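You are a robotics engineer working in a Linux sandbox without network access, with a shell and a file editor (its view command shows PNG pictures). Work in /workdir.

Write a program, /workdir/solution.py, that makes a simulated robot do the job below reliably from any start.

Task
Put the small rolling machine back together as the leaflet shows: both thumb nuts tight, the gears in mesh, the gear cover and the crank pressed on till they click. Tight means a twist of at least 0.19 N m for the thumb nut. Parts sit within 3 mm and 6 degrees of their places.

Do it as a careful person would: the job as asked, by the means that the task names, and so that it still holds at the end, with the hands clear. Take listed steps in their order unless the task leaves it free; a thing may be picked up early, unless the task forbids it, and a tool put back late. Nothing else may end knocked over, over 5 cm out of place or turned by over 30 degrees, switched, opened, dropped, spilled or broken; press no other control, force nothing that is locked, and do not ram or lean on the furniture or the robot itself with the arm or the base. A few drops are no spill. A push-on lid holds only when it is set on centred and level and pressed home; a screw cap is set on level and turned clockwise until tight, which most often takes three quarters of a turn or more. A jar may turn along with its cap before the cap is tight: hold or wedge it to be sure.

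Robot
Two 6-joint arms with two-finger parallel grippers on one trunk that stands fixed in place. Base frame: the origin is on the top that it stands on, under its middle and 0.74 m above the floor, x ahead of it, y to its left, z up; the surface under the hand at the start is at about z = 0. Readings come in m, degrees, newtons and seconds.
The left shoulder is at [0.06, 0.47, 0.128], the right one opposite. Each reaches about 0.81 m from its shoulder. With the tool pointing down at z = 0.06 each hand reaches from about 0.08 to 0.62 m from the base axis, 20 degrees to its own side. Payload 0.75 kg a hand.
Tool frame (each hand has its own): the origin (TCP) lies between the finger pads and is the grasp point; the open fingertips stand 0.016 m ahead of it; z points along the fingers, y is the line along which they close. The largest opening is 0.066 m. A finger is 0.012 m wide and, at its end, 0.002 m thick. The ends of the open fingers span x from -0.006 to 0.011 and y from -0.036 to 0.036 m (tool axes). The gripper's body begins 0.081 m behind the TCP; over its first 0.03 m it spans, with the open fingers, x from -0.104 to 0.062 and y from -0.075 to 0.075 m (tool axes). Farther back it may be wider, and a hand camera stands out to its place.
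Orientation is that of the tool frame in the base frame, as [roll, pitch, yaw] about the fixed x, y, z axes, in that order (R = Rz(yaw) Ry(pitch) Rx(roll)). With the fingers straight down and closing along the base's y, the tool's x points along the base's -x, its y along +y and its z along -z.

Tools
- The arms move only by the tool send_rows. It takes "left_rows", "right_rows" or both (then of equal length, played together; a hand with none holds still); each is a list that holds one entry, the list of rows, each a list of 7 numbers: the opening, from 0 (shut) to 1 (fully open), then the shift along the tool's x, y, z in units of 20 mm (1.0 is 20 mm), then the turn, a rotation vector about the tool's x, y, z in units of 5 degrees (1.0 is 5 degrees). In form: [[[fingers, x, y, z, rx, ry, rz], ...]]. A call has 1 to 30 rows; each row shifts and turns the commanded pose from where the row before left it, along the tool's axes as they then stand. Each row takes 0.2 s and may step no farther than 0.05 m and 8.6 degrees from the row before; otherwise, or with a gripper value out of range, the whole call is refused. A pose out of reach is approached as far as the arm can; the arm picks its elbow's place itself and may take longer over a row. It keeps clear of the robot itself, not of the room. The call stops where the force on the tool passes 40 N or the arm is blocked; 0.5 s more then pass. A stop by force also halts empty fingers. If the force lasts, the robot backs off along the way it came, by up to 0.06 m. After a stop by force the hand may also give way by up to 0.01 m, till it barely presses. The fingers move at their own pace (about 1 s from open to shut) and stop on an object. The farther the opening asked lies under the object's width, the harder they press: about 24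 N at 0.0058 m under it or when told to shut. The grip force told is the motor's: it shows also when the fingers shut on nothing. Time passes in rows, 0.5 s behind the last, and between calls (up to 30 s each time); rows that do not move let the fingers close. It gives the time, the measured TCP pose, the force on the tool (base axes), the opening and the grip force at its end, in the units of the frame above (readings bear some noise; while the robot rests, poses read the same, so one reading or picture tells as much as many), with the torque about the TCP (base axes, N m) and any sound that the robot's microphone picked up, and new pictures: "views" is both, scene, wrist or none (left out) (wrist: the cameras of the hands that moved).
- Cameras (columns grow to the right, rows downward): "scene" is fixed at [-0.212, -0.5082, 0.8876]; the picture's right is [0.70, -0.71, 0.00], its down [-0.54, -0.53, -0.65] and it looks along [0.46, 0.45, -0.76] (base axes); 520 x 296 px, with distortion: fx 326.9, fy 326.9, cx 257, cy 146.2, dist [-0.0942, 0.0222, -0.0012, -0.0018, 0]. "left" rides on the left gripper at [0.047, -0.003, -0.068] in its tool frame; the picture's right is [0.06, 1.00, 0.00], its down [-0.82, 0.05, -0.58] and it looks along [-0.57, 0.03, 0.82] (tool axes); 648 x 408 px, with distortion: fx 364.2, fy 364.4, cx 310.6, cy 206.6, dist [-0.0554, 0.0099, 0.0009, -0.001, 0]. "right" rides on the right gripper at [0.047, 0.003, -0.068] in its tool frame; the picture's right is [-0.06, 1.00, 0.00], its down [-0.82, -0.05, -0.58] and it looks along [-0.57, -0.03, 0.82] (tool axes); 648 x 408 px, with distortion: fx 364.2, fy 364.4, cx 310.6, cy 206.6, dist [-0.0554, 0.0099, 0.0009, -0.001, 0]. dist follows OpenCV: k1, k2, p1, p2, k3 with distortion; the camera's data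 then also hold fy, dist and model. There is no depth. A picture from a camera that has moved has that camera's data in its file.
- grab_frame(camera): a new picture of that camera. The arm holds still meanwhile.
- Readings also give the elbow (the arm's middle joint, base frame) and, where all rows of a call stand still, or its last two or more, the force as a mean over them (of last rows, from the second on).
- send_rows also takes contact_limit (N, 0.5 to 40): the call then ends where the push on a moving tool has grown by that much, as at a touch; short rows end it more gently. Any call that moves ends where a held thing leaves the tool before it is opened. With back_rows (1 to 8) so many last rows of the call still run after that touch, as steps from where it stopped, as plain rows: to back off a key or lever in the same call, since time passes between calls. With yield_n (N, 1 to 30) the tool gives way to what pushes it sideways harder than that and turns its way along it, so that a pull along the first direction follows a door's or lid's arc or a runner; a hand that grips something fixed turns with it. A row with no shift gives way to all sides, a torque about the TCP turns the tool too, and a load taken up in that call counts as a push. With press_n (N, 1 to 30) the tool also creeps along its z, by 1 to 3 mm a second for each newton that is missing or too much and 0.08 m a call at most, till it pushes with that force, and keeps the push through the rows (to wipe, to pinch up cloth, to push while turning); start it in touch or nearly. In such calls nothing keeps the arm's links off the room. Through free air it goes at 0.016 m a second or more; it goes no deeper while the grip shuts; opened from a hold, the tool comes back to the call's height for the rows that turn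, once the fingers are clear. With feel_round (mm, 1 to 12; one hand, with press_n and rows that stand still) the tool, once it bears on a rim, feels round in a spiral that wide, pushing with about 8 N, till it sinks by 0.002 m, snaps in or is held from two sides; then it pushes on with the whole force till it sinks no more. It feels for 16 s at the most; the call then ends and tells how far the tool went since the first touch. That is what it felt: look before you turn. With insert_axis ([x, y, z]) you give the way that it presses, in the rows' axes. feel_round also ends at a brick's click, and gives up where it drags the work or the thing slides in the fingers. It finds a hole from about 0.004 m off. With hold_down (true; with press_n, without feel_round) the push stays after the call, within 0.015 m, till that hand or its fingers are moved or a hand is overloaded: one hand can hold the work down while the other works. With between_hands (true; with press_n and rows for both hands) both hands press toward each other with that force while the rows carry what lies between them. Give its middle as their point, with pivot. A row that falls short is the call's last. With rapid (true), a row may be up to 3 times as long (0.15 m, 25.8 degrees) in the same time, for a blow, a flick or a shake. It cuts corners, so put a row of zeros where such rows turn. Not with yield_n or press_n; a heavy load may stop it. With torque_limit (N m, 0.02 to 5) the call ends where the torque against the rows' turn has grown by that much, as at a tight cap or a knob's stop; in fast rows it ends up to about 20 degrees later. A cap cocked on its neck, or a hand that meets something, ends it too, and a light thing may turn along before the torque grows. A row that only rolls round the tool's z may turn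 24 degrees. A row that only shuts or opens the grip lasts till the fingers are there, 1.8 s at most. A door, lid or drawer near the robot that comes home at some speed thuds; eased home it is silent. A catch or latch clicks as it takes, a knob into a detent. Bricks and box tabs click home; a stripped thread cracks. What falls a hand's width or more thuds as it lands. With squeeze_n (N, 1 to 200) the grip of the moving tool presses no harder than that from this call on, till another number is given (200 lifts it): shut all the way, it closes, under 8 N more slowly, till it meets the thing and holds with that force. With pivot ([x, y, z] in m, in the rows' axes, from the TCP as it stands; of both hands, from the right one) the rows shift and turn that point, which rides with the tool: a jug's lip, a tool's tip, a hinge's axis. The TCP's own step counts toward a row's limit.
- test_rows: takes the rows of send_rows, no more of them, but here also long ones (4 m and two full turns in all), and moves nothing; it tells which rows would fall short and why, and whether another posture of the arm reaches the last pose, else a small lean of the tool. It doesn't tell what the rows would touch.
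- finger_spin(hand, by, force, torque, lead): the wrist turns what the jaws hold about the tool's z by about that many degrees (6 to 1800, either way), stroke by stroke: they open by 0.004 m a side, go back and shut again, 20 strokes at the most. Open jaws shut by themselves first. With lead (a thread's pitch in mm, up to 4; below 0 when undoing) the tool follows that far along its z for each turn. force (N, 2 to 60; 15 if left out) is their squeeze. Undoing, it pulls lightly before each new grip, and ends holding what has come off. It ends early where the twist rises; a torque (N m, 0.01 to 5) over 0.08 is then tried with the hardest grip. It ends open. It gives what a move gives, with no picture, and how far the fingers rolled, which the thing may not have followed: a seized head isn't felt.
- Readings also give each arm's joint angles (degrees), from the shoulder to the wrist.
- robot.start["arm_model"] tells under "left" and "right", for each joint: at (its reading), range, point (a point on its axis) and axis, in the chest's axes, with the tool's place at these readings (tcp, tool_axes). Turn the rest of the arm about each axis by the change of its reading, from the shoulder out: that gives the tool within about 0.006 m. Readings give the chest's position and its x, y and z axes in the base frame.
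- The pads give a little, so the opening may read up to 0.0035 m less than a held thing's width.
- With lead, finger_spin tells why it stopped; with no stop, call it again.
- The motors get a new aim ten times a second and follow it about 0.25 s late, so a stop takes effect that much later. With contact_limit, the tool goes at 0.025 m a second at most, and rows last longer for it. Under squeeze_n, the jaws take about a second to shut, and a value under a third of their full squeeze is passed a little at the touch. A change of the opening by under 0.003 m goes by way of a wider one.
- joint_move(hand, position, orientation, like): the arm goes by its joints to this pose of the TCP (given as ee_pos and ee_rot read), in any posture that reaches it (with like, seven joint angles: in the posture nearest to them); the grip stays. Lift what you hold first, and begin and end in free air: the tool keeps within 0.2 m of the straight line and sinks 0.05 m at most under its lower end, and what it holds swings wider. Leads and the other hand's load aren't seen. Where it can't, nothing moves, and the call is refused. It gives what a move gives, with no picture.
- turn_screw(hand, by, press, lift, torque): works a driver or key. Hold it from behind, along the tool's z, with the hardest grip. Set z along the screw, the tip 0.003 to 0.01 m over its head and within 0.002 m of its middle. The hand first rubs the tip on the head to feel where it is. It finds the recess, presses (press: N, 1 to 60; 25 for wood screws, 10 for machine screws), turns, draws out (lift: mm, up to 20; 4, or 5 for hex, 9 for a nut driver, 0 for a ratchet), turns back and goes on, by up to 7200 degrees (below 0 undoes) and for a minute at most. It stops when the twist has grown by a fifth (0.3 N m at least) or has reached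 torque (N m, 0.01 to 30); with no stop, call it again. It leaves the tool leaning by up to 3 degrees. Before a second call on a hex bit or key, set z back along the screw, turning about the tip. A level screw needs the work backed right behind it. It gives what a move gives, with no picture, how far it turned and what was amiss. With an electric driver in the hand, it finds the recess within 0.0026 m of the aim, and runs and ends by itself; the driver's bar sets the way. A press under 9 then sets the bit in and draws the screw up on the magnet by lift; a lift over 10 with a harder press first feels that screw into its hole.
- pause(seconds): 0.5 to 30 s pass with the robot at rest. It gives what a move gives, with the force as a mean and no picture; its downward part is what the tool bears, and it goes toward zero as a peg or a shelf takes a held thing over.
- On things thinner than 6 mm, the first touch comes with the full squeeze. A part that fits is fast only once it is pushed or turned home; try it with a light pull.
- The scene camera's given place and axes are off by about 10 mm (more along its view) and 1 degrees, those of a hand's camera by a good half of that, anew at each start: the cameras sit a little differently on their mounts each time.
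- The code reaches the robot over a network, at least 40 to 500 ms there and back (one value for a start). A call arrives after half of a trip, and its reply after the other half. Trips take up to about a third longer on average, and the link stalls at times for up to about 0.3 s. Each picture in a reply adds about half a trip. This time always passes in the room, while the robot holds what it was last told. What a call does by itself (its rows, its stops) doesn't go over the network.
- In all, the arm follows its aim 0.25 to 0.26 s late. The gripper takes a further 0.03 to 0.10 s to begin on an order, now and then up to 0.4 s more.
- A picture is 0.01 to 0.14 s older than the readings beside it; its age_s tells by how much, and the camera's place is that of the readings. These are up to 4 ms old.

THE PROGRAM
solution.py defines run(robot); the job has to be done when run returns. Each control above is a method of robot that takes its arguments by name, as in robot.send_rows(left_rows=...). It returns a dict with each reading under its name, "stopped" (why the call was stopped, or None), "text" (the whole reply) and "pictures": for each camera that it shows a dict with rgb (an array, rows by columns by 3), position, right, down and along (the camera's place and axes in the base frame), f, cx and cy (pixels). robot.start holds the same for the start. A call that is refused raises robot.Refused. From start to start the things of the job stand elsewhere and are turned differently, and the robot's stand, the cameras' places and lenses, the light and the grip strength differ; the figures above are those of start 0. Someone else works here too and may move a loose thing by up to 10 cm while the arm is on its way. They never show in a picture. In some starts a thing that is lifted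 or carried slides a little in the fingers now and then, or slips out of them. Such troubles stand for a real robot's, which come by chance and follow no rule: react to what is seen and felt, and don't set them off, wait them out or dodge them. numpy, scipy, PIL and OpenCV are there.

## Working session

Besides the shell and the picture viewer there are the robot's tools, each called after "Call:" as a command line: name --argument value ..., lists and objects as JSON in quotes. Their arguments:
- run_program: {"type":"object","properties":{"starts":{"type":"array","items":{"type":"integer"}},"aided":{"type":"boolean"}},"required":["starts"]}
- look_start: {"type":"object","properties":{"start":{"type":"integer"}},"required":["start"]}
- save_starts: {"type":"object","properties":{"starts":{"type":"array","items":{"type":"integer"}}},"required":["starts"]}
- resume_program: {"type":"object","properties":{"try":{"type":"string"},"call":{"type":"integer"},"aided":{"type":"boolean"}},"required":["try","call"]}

Start 0 reads:
clock: 0.0
left_ee_pos: [0.3493, 0.4266, 0.2634]
left_ee_rot: [179.7, -1.1, 180.0]
left_contact_force: [-0.4, -0.3, 0.5]
left_wrist_torque: [0.02, -0.02, 0.0]
left_opening: 0.0659
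left_grasp_force: 0.0
left_joint angles: [8.6, -11.6, 0.0, 96.1, -0.1, 96.7, 8.5]
left_elbow: [0.058, 0.4699, 0.4339]
right_ee_pos: [0.395, -0.4704, 0.2022]
right_ee_rot: [179.9, -1.1, -179.9]
right_contact_force: [-0.4, 1.0, 1.1]
right_wrist_torque: [-0.03, 0.0, 0.0]
right_opening: 0.0659
right_grasp_force: 0.0
right_joint angles: [-0.1, -3.7, 0.0, 99.3, 0.1, 85.5, -0.3]
right_elbow: [0.0998, -0.4699, 0.4309]
chest position: [-0.0001, 0.0001, 0.1278]
chest axes: [[1.0, 0.0, 0.0], [0.0, 1.0, 0.0], [0.0, 0.0, 1.0]]
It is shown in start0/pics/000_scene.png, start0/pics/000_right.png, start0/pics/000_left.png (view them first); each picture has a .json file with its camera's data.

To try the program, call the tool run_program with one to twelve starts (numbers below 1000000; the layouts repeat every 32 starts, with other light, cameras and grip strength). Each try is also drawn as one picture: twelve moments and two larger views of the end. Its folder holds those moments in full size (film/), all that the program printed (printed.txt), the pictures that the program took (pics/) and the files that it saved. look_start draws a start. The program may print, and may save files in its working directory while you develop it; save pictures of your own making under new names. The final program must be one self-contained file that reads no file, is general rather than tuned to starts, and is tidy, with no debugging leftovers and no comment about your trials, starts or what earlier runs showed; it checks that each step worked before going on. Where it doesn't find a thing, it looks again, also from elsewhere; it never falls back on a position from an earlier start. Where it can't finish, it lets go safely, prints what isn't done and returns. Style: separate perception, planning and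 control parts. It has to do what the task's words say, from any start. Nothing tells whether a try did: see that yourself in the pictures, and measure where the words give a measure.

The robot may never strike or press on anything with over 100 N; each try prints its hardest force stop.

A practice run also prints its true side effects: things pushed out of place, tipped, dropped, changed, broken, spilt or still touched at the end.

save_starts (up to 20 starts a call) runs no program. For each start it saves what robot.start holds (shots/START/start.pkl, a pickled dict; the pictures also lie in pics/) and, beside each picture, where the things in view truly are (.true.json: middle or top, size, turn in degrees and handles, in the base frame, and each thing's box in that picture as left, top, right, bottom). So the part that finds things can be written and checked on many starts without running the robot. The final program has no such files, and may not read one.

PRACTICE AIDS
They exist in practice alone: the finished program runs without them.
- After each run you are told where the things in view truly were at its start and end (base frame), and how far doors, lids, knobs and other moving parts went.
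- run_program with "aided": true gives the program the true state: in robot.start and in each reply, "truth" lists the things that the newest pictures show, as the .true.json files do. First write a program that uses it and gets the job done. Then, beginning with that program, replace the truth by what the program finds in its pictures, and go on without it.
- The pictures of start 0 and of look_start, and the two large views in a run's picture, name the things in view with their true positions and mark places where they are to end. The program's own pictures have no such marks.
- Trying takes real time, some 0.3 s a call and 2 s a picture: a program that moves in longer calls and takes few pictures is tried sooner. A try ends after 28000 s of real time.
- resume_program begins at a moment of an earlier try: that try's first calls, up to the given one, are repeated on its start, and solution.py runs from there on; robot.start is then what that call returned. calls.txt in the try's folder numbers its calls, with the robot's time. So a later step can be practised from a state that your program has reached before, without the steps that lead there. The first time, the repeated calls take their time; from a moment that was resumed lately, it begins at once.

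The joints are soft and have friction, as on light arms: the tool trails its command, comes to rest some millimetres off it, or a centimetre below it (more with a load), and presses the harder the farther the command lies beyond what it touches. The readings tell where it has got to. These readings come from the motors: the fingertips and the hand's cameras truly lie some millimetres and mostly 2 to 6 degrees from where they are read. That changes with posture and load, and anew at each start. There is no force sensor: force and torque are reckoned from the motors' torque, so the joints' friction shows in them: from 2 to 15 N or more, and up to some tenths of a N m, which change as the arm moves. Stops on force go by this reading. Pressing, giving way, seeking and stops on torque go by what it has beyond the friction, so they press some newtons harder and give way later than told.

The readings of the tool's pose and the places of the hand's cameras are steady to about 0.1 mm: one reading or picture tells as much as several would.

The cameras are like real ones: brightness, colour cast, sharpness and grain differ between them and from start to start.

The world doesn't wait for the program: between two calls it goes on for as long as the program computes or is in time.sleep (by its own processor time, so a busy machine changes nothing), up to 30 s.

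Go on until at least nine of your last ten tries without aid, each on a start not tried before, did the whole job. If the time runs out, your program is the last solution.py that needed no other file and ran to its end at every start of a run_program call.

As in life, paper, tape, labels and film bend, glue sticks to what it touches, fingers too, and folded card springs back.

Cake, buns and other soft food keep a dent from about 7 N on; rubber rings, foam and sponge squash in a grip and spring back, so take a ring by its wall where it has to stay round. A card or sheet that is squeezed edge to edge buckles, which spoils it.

```bash
cd /workdir; ls -laR . | head -50; cat start0/pics/*.json; nproc; free -g; python3 -V; pip list 2>/dev/null
```

```text
.:
total 16
drwxr-xr-x  4 agent agent 4096 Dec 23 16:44 .
drwxr-xr-x 22 root  root  4096 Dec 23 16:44 ..
drwxr-xr-x  2 agent agent 4096 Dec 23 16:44 pics
drwxr-xr-x  3 agent agent 4096 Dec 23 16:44 start0

./pics:
total 8
drwxr-xr-x 2 agent agent 4096 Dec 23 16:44 .
drwxr-xr-x 4 agent agent 4096 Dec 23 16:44 ..

./start0:
total 12
drwxr-xr-x 3 agent agent 4096 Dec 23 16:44 .
drwxr-xr-x 4 agent agent 4096 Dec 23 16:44 ..
drwxr-xr-x 2 agent agent 4096 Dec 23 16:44 pics

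./start0/pics:
total 928
drwxr-xr-x 2 agent agent   4096 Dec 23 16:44 .
drwxr-xr-x 3 agent agent   4096 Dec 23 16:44 ..
-rw-r--r-- 1 agent agent    273 Jan  1  1970 000_left.json
-rw-r--r-- 1 agent agent 302505 Jan  1  1970 000_left.png
-rw-r--r-- 1 agent agent    275 Jan  1  1970 000_right.json
-rw-r--r-- 1 agent agent 366012 Jan  1  1970 000_right.png
-rw-r--r-- 1 agent agent    279 Jan  1  1970 000_scene.json
-rw-r--r-- 1 agent agent 254740 Jan  1  1970 000_scene.png
{"position": [0.3028, 0.424, 0.3324], "right": [-0.0602, 0.9982, 0.0066], "down": [0.8277, 0.0461, 0.5593], "along": [0.558, 0.0392, -0.829], "f": 364.2, "cx": 310.6, "cy": 206.6, "fy": 364.4, "dist": [-0.0554, 0.0099, 0.0009, -0.001, 0], "model": "radial", "age_s": 0.092}{"position": [0.3489, -0.467, 0.2716], "right": [0.0566, 0.9984, 0.0009], "down": [0.828, -0.0475, 0.5588], "along": [0.558, -0.0309, -0.8293], "f": 364.2, "cx": 310.6, "cy": 206.6, "fy": 364.4, "dist": [-0.0554, 0.0099, 0.0009, -0.001, 0], "model": "radial", "age_s": 0.105}{"position": [-0.212, -0.5082, 0.8876], "right": [0.7004, -0.7138, 0.0], "down": [-0.5428, -0.5326, -0.6493], "along": [0.4635, 0.4548, -0.7605], "f": 326.9, "cx": 257.0, "cy": 146.2, "fy": 326.9, "dist": [-0.0942, 0.0222, -0.0012, -0.0018, 0], "model": "radial", "age_s": 0.096}2
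               total        used        free      shared  buff/cache   available
Mem:               3           0           3           0           0           3
Swap:              0           0           0
Python 3.13.15
```

View /workdir/start0/pics/000_scene.png

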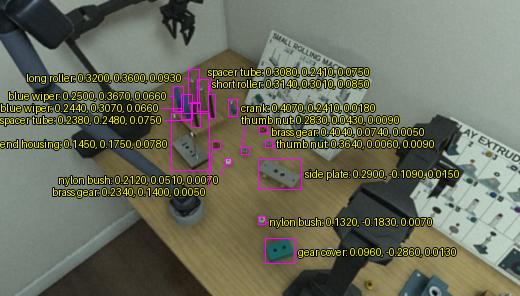

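View /workdir/start0/pics/000_right.png

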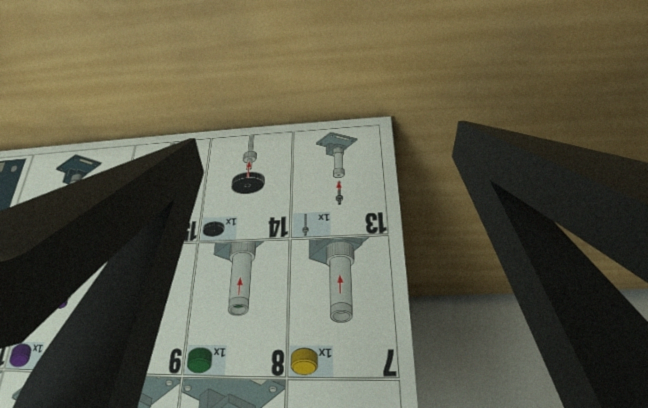

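View /workdir/start0/pics/000_left.png

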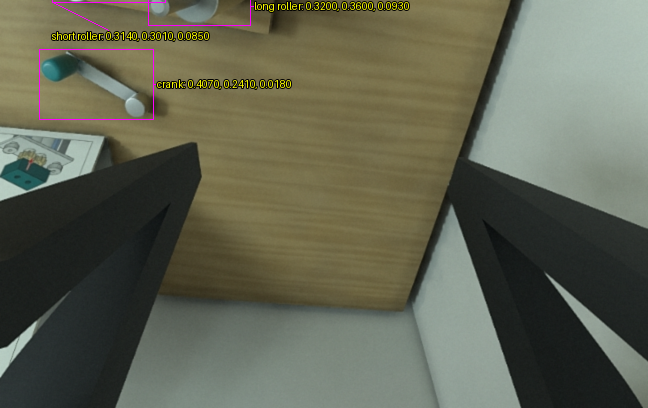

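Call:
save_starts --starts '[0,1,2,3,4,5,6,7,8,9,10,11,12,13,14,15]'

```text
shots/0: start.pkl, pics/000_scene.true.json, pics/000_right.true.json, pics/000_left.true.json
shots/1: start.pkl, pics/000_scene.true.json, pics/000_right.true.json, pics/000_left.true.json
shots/2: start.pkl, pics/000_scene.true.json, pics/000_right.true.json, pics/000_left.true.json
shots/3: start.pkl, pics/000_scene.true.json, pics/000_right.true.json, pics/000_left.true.json
shots/4: start.pkl, pics/000_scene.true.json, pics/000_right.true.json, pics/000_left.true.json
shots/5: start.pkl, pics/000_scene.true.json, pics/000_right.true.json, pics/000_left.true.json
shots/6: start.pkl, pics/000_scene.true.json, pics/000_right.true.json, pics/000_left.true.json
shots/7: start.pkl, pics/000_scene.true.json, pics/000_right.true.json, pics/000_left.true.json
shots/8: start.pkl, pics/000_scene.true.json, pics/000_right.true.json, pics/000_left.true.json
shots/9: start.pkl, pics/000_scene.true.json, pics/000_right.true.json, pics/000_left.true.json
shots/10: start.pkl, pics/000_scene.true.json, pics/000_right.true.json, pics/000_left.true.json
shots/11: start.pkl, pics/000_scene.true.json, pics/000_right.true.json, pics/000_left.true.json
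shots/12: start.pkl, pics/000_scene.true.json, pics/000_right.true.json, pics/000_left.true.json
shots/13: start.pkl, pics/000_scene.true.json, pics/000_right.true.json, pics/000_left.true.json
shots/14: start.pkl, pics/000_scene.true.json, pics/000_right.true.json, pics/000_left.true.json
shots/15: start.pkl, pics/000_scene.true.json, pics/000_right.true.json, pics/000_left.true.json
```

Call:
look_start --start 1

```text
clock: 0.0
left_ee_pos: [0.3122, 0.1662, 0.2389]
left_ee_rot: [179.1, -0.8, 179.8]
left_contact_force: [0.6, -0.1, -0.3]
left_wrist_torque: [-0.01, 0.0, -0.02]
left_opening: 0.066
left_grasp_force: 0.0
left_joint angles: [50.3, 7.9, 0.0, 78.0, 0.1, 95.4, 50.0]
left_elbow: [0.1238, 0.393, 0.4169]
right_ee_pos: [0.275, -0.0824, 0.2699]
right_ee_rot: [-179.0, -0.6, -179.5]
right_contact_force: [0.0, -0.1, -0.8]
right_wrist_torque: [0.01, 0.0, -0.02]
right_opening: 0.066
right_grasp_force: 0.1
right_joint angles: [60.9, 19.8, 0.0, 54.8, 0.1, 106.6, 60.4]
right_elbow: [0.1368, -0.3321, 0.39]
chest position: [0.0, 0.0001, 0.128]
chest axes: [[1.0, 0.0004, 0.0], [-0.0004, 1.0, 0.0], [0.0, 0.0, 1.0]]
pictures: runs/002_start1/pics/000_scene.png, runs/002_start1/pics/000_right.png, runs/002_start1/pics/000_left.png
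```

View /workdir/runs/002_start1/pics/000_scene.png

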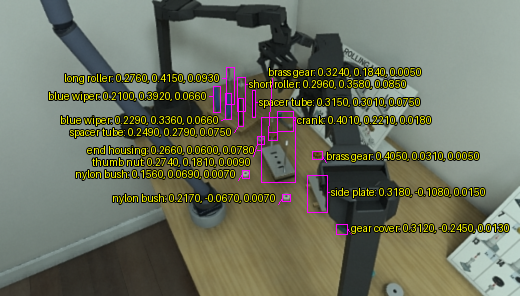

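View /workdir/runs/002_start1/pics/000_left.png

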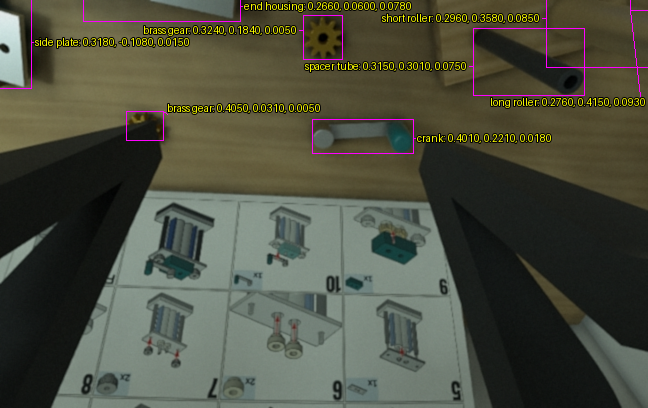

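```bash
cd /workdir; mkdir -p v tools; cat > tools/mont.py <<'E'
import sys,cv2,numpy as np
out=sys.argv[1];cols=int(sys.argv[2]);sc=float(sys.argv[3]);fs=sys.argv[4:]
ims=[]
for f in fs:
    im=cv2.imread(f); im=cv2.resize(im,None,fx=sc,fy=sc,interpolation=cv2.INTER_CUBIC if sc>1 else cv2.INTER_AREA)
    cv2.putText(im,f[-32:],(3,12),0,0.4,(0,255,255),1); ims.append(im)
h=max(i.shape[0] for i in ims);w=max(i.shape[1] for i in ims)
rows=(len(ims)+cols-1)//cols
M=np.zeros((rows*h,cols*w,3),np.uint8)
for k,i in enumerate(ims): M[k//cols*h:k//cols*h+i.shape[0],k%cols*w:k%cols*w+i.shape[1]]=i
cv2.imwrite(out,M)
E
python3 tools/mont.py v/a.png 3 1.2 shots/{0,1,2,3,4,5,6,7,8}/pics/000_scene.png
python3 -c "
import cv2
im=cv2.imread('shots/0/pics/000_scene.png')[20:280,130:400]
cv2.imwrite('v/b.png',cv2.resize(im,None,fx=4,fy=4,interpolation=cv2.INTER_CUBIC))"
```

```text
(no output)
```

View /workdir/v/a.png

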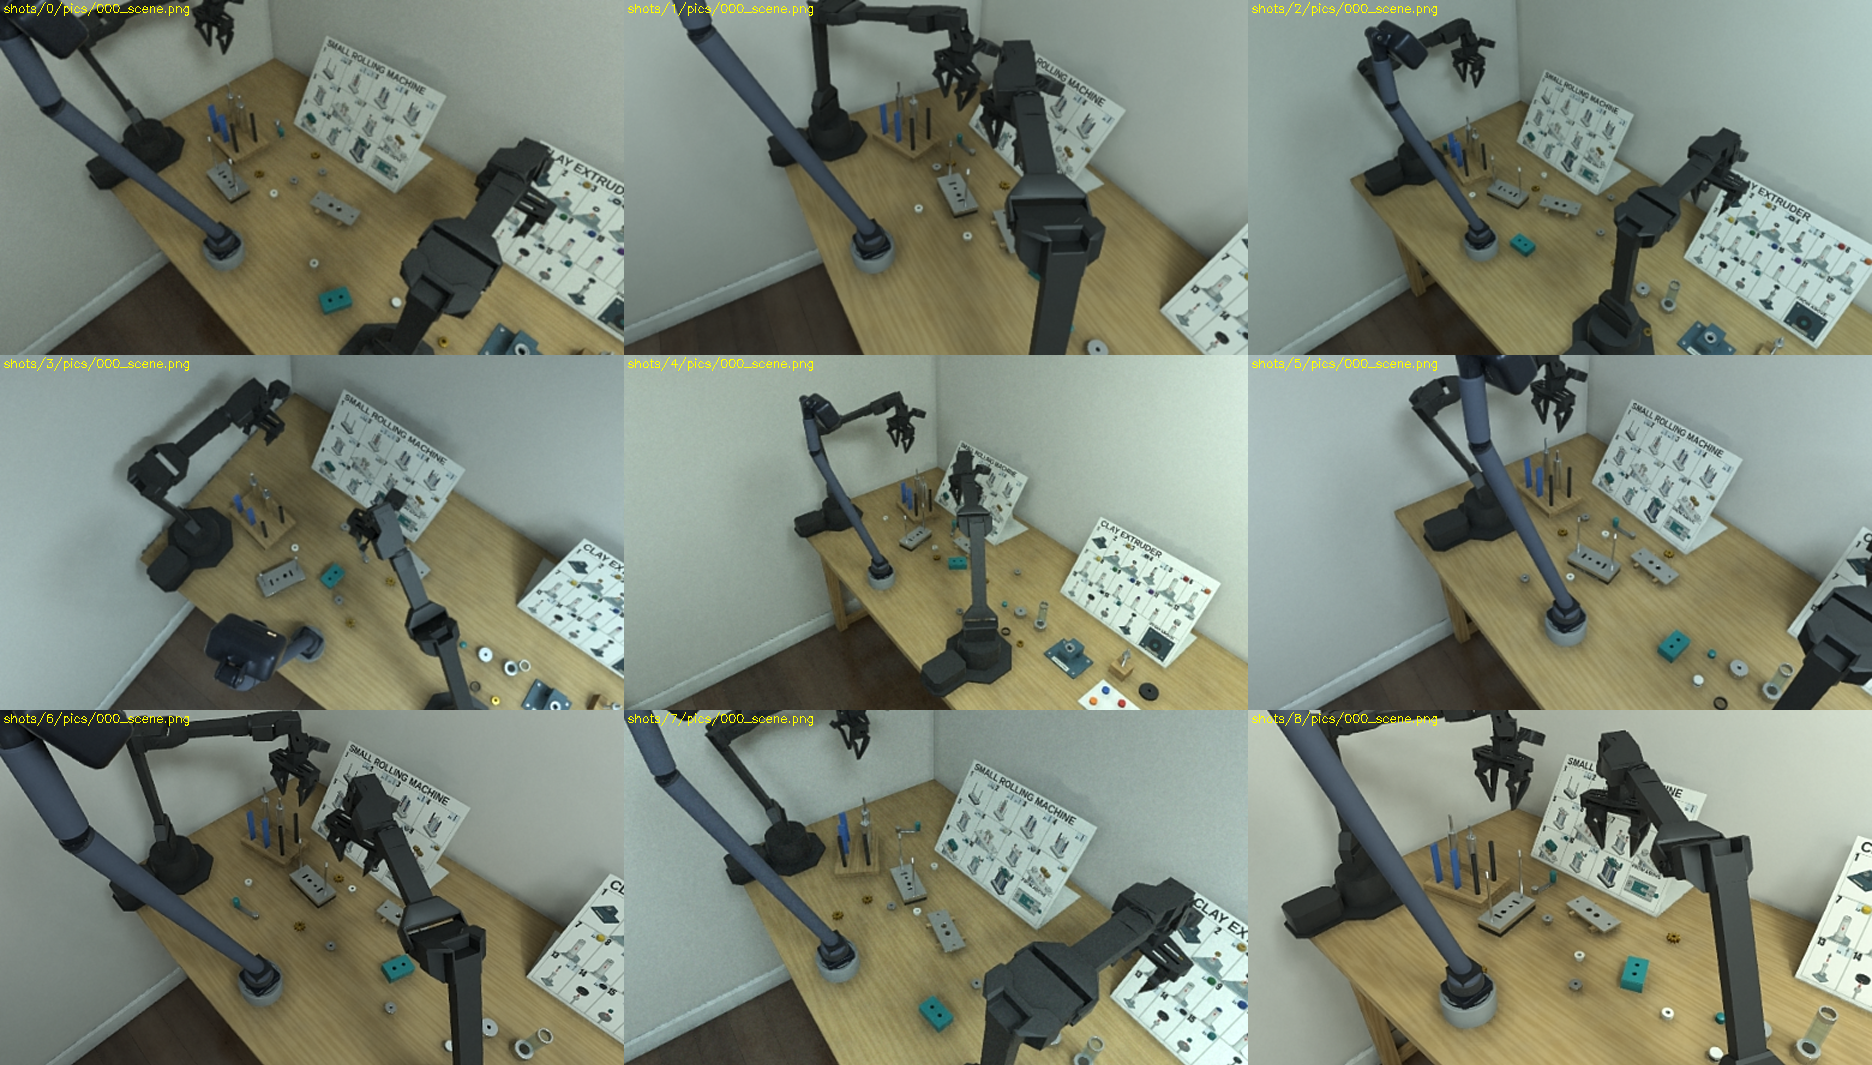

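View /workdir/v/b.png

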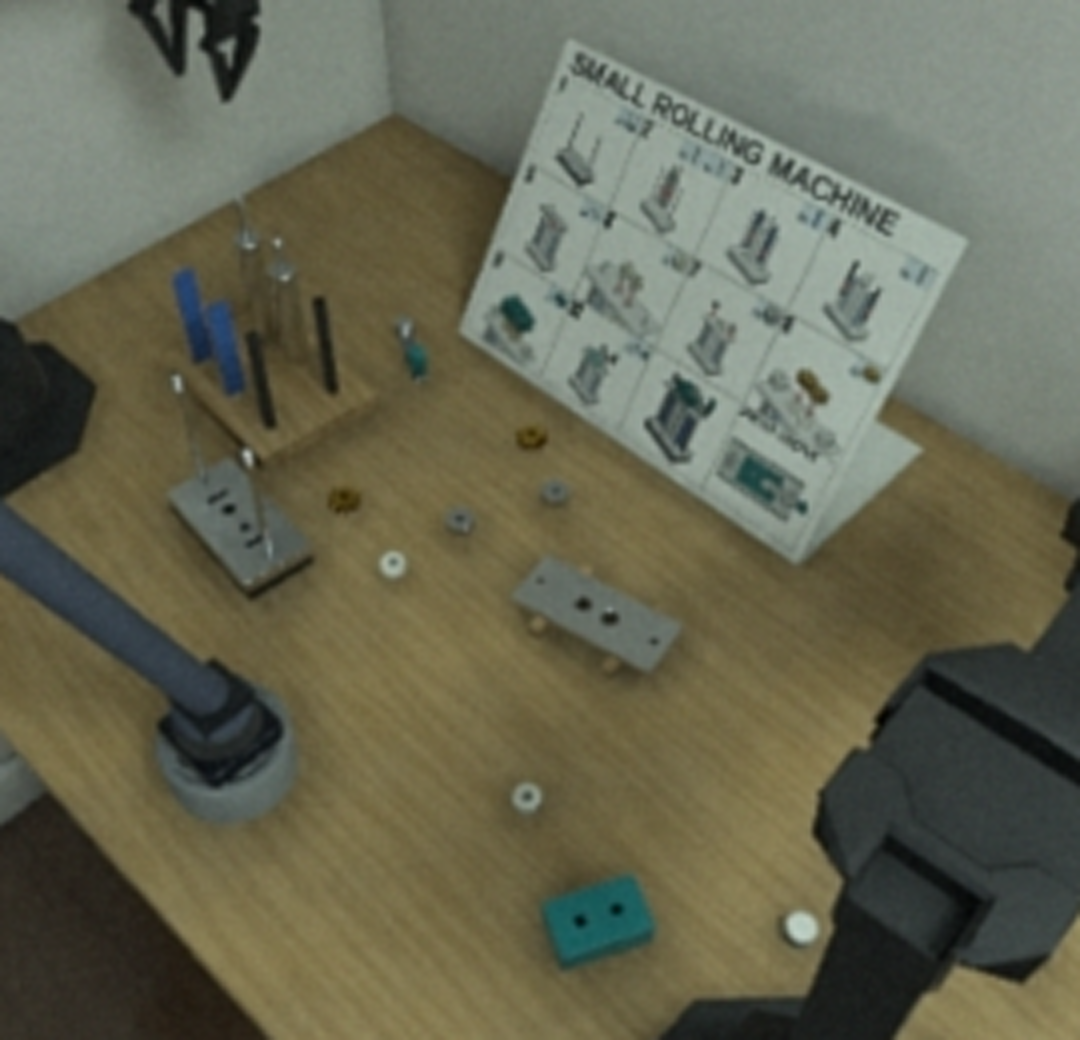

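Call:
save_starts --starts '[16,17,18,19,20,21,22,23,24,25,26,27,28,29,30,31]'

```text
shots/16: start.pkl, pics/000_scene.true.json, pics/000_right.true.json, pics/000_left.true.json
shots/17: start.pkl, pics/000_scene.true.json, pics/000_right.true.json, pics/000_left.true.json
shots/18: start.pkl, pics/000_scene.true.json, pics/000_right.true.json, pics/000_left.true.json
shots/19: start.pkl, pics/000_scene.true.json, pics/000_right.true.json, pics/000_left.true.json
shots/20: start.pkl, pics/000_scene.true.json, pics/000_right.true.json, pics/000_left.true.json
shots/21: start.pkl, pics/000_scene.true.json, pics/000_right.true.json, pics/000_left.true.json
shots/22: start.pkl, pics/000_scene.true.json, pics/000_right.true.json, pics/000_left.true.json
shots/23: start.pkl, pics/000_scene.true.json, pics/000_right.true.json, pics/000_left.true.json
shots/24: start.pkl, pics/000_scene.true.json, pics/000_right.true.json, pics/000_left.true.json
shots/25: start.pkl, pics/000_scene.true.json, pics/000_right.true.json, pics/000_left.true.json
shots/26: start.pkl, pics/000_scene.true.json, pics/000_right.true.json, pics/000_left.true.json
shots/27: start.pkl, pics/000_scene.true.json, pics/000_right.true.json, pics/000_left.true.json
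shots/28: start.pkl, pics/000_scene.true.json, pics/000_right.true.json, pics/000_left.true.json
shots/29: start.pkl, pics/000_scene.true.json, pics/000_right.true.json, pics/000_left.true.json
shots/30: start.pkl, pics/000_scene.true.json, pics/000_right.true.json, pics/000_left.true.json
shots/31: start.pkl, pics/000_scene.true.json, pics/000_right.true.json, pics/000_left.true.json
```

```bash
cd /workdir; cat > tools/lay.py <<'E'
import json,glob,numpy as np,pickle,collections
D=collections.defaultdict(list)
for s in range(32):
    th={}
    for f in glob.glob(f'shots/{s}/pics/*.true.json'):
        for t in json.load(open(f))['things']:
            th[(t['name'],tuple(t['centre']))]=t
    st=pickle.load(open(f'shots/{s}/start.pkl','rb'))
    for t in th.values(): D[t['name']].append((s,*t['centre'],t['yaw'],t['tilt'],*t['size']))
    h=[t for t in th.values() if t['name']=='end housing']
    print(s,len(th),h[0]['centre'] if h else None,h[0]['yaw'] if h else None,'L',st['left_ee_pos'],'R',st['right_ee_pos'],st['arm_model']['left']['point'][1],st['arm_model']['right']['point'][1],st['pictures']['scene']['position'],st['pictures']['scene']['f'],st['pictures']['left']['f'],st['pictures']['left']['rgb'].shape)
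np.set_printoptions(precision=3,suppress=True,linewidth=200)
for k,v in D.items():
    v=np.array(v);print(k,len(v),v.min(0)[1:],v.max(0)[1:])
E
python3 tools/lay.py
```

```text
0 16 [0.145, 0.175, 0.078] 84.0 L [0.3493, 0.4266, 0.2634] R [0.395, -0.4704, 0.2022] [0.06, 0.47, 0.0] [0.06, -0.47, 0.0] [-0.212  -0.5082  0.8876] 326.9 364.2 (408, 648, 3)
1 16 [0.266, 0.06, 0.078] -100.0 L [0.3122, 0.1662, 0.2389] R [0.275, -0.0824, 0.2699] [0.06, 0.47, 0.0] [0.06, -0.47, 0.0] [-0.133  -0.5112  0.7409] 316.2 364.2 (408, 648, 3)
2 16 [0.201, 0.124, 0.078] -76.0 L [0.311, 0.4552, 0.2686] R [0.3959, -0.469, 0.2618] [0.06, 0.47, 0.0] [0.06, -0.47, 0.0] [-0.4451 -0.7751  1.0436] 373.4 364.2 (408, 648, 3)
3 16 [0.109, 0.181, 0.078] -26.0 L [0.3564, 0.4358, 0.2482] R [0.2871, 0.0067, 0.217] [0.06, 0.47, 0.0] [0.06, -0.47, 0.0] [-0.1366 -0.1111  1.3441] 373.4 364.2 (408, 648, 3)
4 16 [0.235, 0.121, 0.078] 15.0 L [0.2992, 0.2931, 0.3418] R [0.3474, -0.055, 0.2172] [0.06, 0.47, 0.0] [0.06, -0.47, 0.0] [-0.5525 -1.0997  1.1199] 373.4 364.2 (408, 648, 3)
5 16 [0.185, 0.114, 0.078] -74.0 L [0.2684, 0.4115, 0.2842] R [0.3961, -0.4687, 0.2765] [0.06, 0.47, 0.0] [0.06, -0.47, 0.0] [-0.4081 -0.5008  0.9062] 373.4 364.2 (408, 648, 3)
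6 16 [0.295, 0.129, 0.078] 84.0 L [0.3572, 0.2663, 0.2197] R [0.287, -0.0142, 0.2172] [0.06, 0.47, 0.0] [0.06, -0.47, 0.0] [-0.1748 -0.3322  0.7814] 302.4 364.2 (408, 648, 3)
7 16 [0.282, 0.131, 0.078] -104.0 L [0.2996, 0.4123, 0.3059] R [0.3948, -0.4692, 0.2022] [0.06, 0.47, 0.0] [0.06, -0.47, 0.0] [-0.1381 -0.5913  0.8368] 347.8 364.2 (408, 648, 3)
8 16 [0.231, 0.139, 0.078] -173.0 L [0.2931, 0.1979, 0.2621] R [0.3449, -0.0649, 0.2173] [0.06, 0.47, 0.0] [0.06, -0.47, 0.0] [-0.3011 -0.4699  0.6184] 362.0 364.2 (408, 648, 3)
9 16 [0.088, 0.144, 0.078] -91.0 L [0.3733, 0.4412, 0.2549] R [0.2875, 0.0055, 0.2162] [0.06, 0.47, 0.0] [0.06, -0.47, 0.0] [-0.5119 -0.8517  1.3288] 373.4 364.2 (408, 648, 3)
10 16 [0.193, 0.013, 0.078] -94.0 L [0.3264, 0.2619, 0.2709] R [0.3499, -0.029, 0.2164] [0.06, 0.47, 0.0] [0.06, -0.47, 0.0] [-0.1959 -0.3332  0.7597] 308.5 364.2 (408, 648, 3)
11 16 [0.389, 0.188, 0.078] -155.0 L [0.3296, 0.3137, 0.3118] R [0.2875, -0.0054, 0.2167] [0.06, 0.47, 0.0] [0.06, -0.47, 0.0] [-0.0215  0.1722  0.9518] 373.4 364.2 (408, 648, 3)
12 16 [0.081, 0.303, 0.078] -29.0 L [0.2694, 0.3949, 0.2949] R [0.3968, -0.471, 0.2898] [0.06, 0.47, 0.0] [0.06, -0.47, 0.0] [-0.1667 -0.5052  0.9719] 373.4 364.2 (408, 648, 3)
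13 16 [0.312, 0.095, 0.078] 80.0 L [0.3205, 0.1482, 0.2188] R [0.326, -0.134, 0.2593] [0.06, 0.47, 0.0] [0.06, -0.47, 0.0] [ 0.0156 -0.0562  1.0078] 331.7 364.2 (408, 648, 3)
14 16 [0.258, 0.059, 0.078] 38.0 L [0.3178, 0.1541, 0.2186] R [0.3366, -0.101, 0.218] [0.06, 0.47, 0.0] [0.06, -0.47, 0.0] [-0.0277  0.0742  1.0355] 348.0 364.2 (408, 648, 3)
15 16 [0.111, 0.175, 0.078] -152.0 L [0.3168, 0.3397, 0.2726] R [0.3944, -0.4696, 0.2017] [0.06, 0.47, 0.0] [0.06, -0.47, 0.0] [-0.3556 -0.6776  0.6455] 373.4 364.2 (408, 648, 3)
16 16 [0.235, 0.057, 0.078] 24.0 L [0.3478, 0.2326, 0.2455] R [0.3476, -0.0521, 0.2175] [0.06, 0.47, 0.0] [0.06, -0.47, 0.0] [-0.1491 -0.5438  0.7823] 353.4 364.2 (408, 648, 3)
17 16 [0.25, 0.141, 0.078] -95.0 L [0.2838, 0.3083, 0.3488] R [0.2875, 0.0008, 0.2156] [0.06, 0.47, 0.0] [0.06, -0.47, 0.0] [-0.1807  0.1349  1.321 ] 373.4 364.2 (408, 648, 3)
18 16 [0.332, 0.062, 0.078] -19.0 L [0.2763, 0.2218, 0.2997] R [0.3491, -0.0446, 0.2169] [0.06, 0.47, 0.0] [0.06, -0.47, 0.0] [-0.0451 -0.3747  0.8445] 295.7 364.2 (408, 648, 3)
19 16 [0.399, 0.272, 0.078] 95.0 L [0.2832, 0.3085, 0.3205] R [0.394, -0.469, 0.2019] [0.06, 0.47, 0.0] [0.06, -0.47, 0.0] [-0.1811 -0.5473  0.8858] 373.4 364.2 (408, 648, 3)
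20 16 [0.251, 0.093, 0.078] 74.0 L [0.3504, 0.412, 0.2473] R [0.3945, -0.4702, 0.2022] [0.06, 0.47, 0.0] [0.06, -0.47, 0.0] [-0.301  -0.6523  0.6558] 373.4 364.2 (408, 648, 3)
21 16 [0.255, 0.031, 0.078] -78.0 L [0.3604, 0.344, 0.2574] R [0.2868, -0.0109, 0.217] [0.06, 0.47, 0.0] [0.06, -0.47, 0.0] [ 0.0349 -0.5504  0.71  ] 307.3 364.2 (408, 648, 3)
22 16 [0.318, 0.026, 0.078] 80.0 L [0.2981, 0.1909, 0.2778] R [0.3961, -0.4714, 0.2702] [0.06, 0.47, 0.0] [0.06, -0.47, 0.0] [-0.3435 -0.5796  0.652 ] 353.2 364.2 (408, 648, 3)
23 16 [0.268, 0.107, 0.078] -74.0 L [0.3816, 0.3785, 0.2913] R [0.3947, -0.4701, 0.202] [0.06, 0.47, 0.0] [0.06, -0.47, 0.0] [-0.2401 -0.8903  0.9986] 373.4 364.2 (408, 648, 3)
24 16 [0.193, -0.032, 0.078] 66.0 L [0.3718, 0.1899, 0.2182] R [0.3239, -0.1382, 0.2188] [0.06, 0.47, 0.0] [0.06, -0.47, 0.0] [-0.3094 -0.4396  0.657 ] 332.7 364.2 (408, 648, 3)
25 16 [0.3, 0.112, 0.078] -76.0 L [0.3075, 0.2841, 0.3132] R [0.3945, -0.4704, 0.2021] [0.06, 0.47, 0.0] [0.06, -0.47, 0.0] [-0.2339 -0.3805  0.9501] 373.4 364.2 (408, 648, 3)
26 16 [0.107, 0.258, 0.078] -113.0 L [0.3165, 0.2747, 0.3064] R [0.3452, -0.064, 0.2174] [0.06, 0.47, 0.0] [0.06, -0.47, 0.0] [-0.2105 -0.3641  0.8504] 373.4 364.2 (408, 648, 3)
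27 16 [0.121, 0.18, 0.078] 166.0 L [0.2879, 0.2074, 0.295] R [0.349, -0.0371, 0.2165] [0.06, 0.47, 0.0] [0.06, -0.47, 0.0] [-0.1648 -0.6122  0.6046] 350.8 364.2 (408, 648, 3)
28 16 [0.248, 0.122, 0.078] -97.0 L [0.2975, 0.1919, 0.2576] R [0.3428, -0.0771, 0.2165] [0.06, 0.47, 0.0] [0.06, -0.47, 0.0] [-0.1264 -0.0408  1.322 ] 373.4 364.2 (408, 648, 3)
29 16 [0.32, 0.119, 0.078] 65.0 L [0.3381, 0.4358, 0.3292] R [0.3946, -0.4694, 0.2021] [0.06, 0.47, 0.0] [0.06, -0.47, 0.0] [-0.355  -0.5521  0.6708] 373.4 364.2 (408, 648, 3)
30 16 [0.122, 0.146, 0.078] 6.0 L [0.3231, 0.3369, 0.3187] R [0.3948, -0.4697, 0.2018] [0.06, 0.47, 0.0] [0.06, -0.47, 0.0] [-0.5077 -0.6828  1.1412] 373.4 364.2 (408, 648, 3)
31 16 [0.144, 0.088, 0.078] 3.0 L [0.2995, 0.3273, 0.3408] R [0.3945, -0.4698, 0.202] [0.06, 0.47, 0.0] [0.06, -0.47, 0.0] [-0.2897 -0.5385  0.8341] 340.8 364.2 (408, 648, 3)
end housing 32 [   0.081   -0.032    0.078 -173.       0.       0.132    0.066    0.156] [  0.399   0.303   0.078 166.      0.      0.132   0.066   0.156]
long roller 31 [   0.189    0.298    0.093 -121.       0.       0.025    0.025    0.168] [  0.423   0.5     0.093 -53.      0.      0.025   0.025   0.168]
short roller 32 [   0.225    0.238    0.085 -121.       0.       0.025    0.025    0.152] [  0.403   0.44    0.085 -53.      0.      0.025   0.025   0.152]
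side plate 32 [   0.259   -0.135    0.015 -125.       0.       0.132    0.054    0.006] [  0.435   0.052   0.015 -60.      0.      0.132   0.054   0.006]
blue wiper 64 [   0.133    0.235    0.066 -121.       0.       0.006    0.02     0.12 ] [  0.362   0.506   0.066 -53.      4.      0.006   0.02    0.12 ]
spacer tube 64 [   0.152    0.175    0.075 -121.       0.       0.013    0.012    0.11 ] [  0.421   0.391   0.075 -53.      0.      0.013   0.012   0.11 ]
nylon bush 58 [   0.058   -0.286    0.007 -174.       0.       0.021    0.02     0.014] [  0.454   0.3     0.007 180.      0.      0.021   0.02    0.014]
brass gear 61 [  -0.023   -0.271    0.005 -179.       0.       0.03     0.029    0.01 ] [  0.513   0.29    0.005 172.      0.      0.03    0.029   0.01 ]
thumb nut 63 [   0.008   -0.337    0.009 -178.       0.       0.025    0.024    0.017] [  0.454   0.278   0.009 174.      0.      0.025   0.024   0.017]
gear cover 31 [   0.091   -0.287    0.013 -161.       0.       0.068    0.042    0.026] [  0.4     0.061   0.013 176.      0.      0.068   0.042   0.026]
crank 31 [   0.078    0.037    0.018 -165.       0.       0.083    0.018    0.036] [  0.456   0.516   0.018 170.      0.      0.083   0.018   0.036]
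clear barrel 4 [  0.24   -0.51    0.056 -90.      0.      0.039   0.037   0.111] [  0.29   -0.51    0.056 -90.      0.      0.039   0.037   0.111]
pine rest 4 [   0.347   -0.108    0.006 -125.       0.       0.08     0.08     0.012] [  0.367  -0.011   0.006 -90.      0.      0.08    0.08    0.012]
rolling machine leaflet 1 [  0.567   0.108   0.133 -91.      0.      0.42    0.193   0.265] [  0.567   0.108   0.133 -91.      0.      0.42    0.193   0.265]
pine parts block 1 [  0.368   0.302   0.02  -97.      0.      0.18    0.13    0.04 ] [  0.368   0.302   0.02  -97.      0.      0.18    0.13    0.04 ]
knurled head 1 [  0.28   -0.43    0.011 -90.      0.      0.039   0.037   0.022] [  0.28   -0.43    0.011 -90.      0.      0.039   0.037   0.022]
teal end cap 1 [ 0.27  -0.365  0.008 90.     0.     0.018  0.018  0.015] [ 0.27  -0.365  0.008 90.     0.     0.018  0.018  0.015]
extruder leaflet 1 [  0.514  -0.6     0.133 -90.      0.      0.42    0.193   0.265] [  0.514  -0.6     0.133 -90.      0.      0.42    0.193   0.265]
```

```bash
cd /workdir; cat > tools/layplot.py <<'E'
import json,glob,numpy as np,pickle,cv2,sys
S=420
def P(x,y): return (int((0.62-y)*S),int((0.72-x)*S))
col={'end housing':(90,90,90),'side plate':(160,160,160),'gear cover':(160,160,0),'crank':(0,120,0),'blue wiper':(255,0,0),'nylon bush':(255,0,255),'brass gear':(0,180,220),'thumb nut':(0,0,255)}
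tiles=[]
for s in range(32):
    th={}
    for f in glob.glob(f'shots/{s}/pics/*.true.json'):
        for t in json.load(open(f))['things']:
            th[(t['name'],tuple(t['centre']))]=t
    im=np.full((int(0.8*S),int(1.12*S),3),255,np.uint8)
    cv2.circle(im,P(0,0),int(.045*S),(0,0,0),1)
    for y in(.47,-.47):
        cv2.circle(im,P(.06,y),int(.07*S),(0,0,0),1); cv2.circle(im,P(.06,y),int(.6*S),(200,200,200),1)
    for t in th.values():
        a=np.radians(t['yaw']);c=np.array(t['centre'][:2]);u=np.array([np.cos(a),np.sin(a)]);v=np.array([-u[1],u[0]])
        pts=np.array([P(*(c+i*u*t['size'][0]/2+j*v*t['size'][1]/2)) for i,j in((1,1),(1,-1),(-1,-1),(-1,1))])
        cv2.polylines(im,[pts],True,col.get(t['name'],(0,0,0)),2)
    cv2.putText(im,str(s),(5,20),0,0.7,(0,0,0),2); cv2.rectangle(im,(0,0),(im.shape[1]-1,im.shape[0]-1),(0,0,0),1)
    tiles.append(im)
for k in (0,1):
    cv2.imwrite(f'v/lay{k}.png',np.vstack([np.hstack(tiles[k*16+r*4:k*16+r*4+4]) for r in range(4)]))
E
python3 tools/layplot.py
```

```text
(no output)
```

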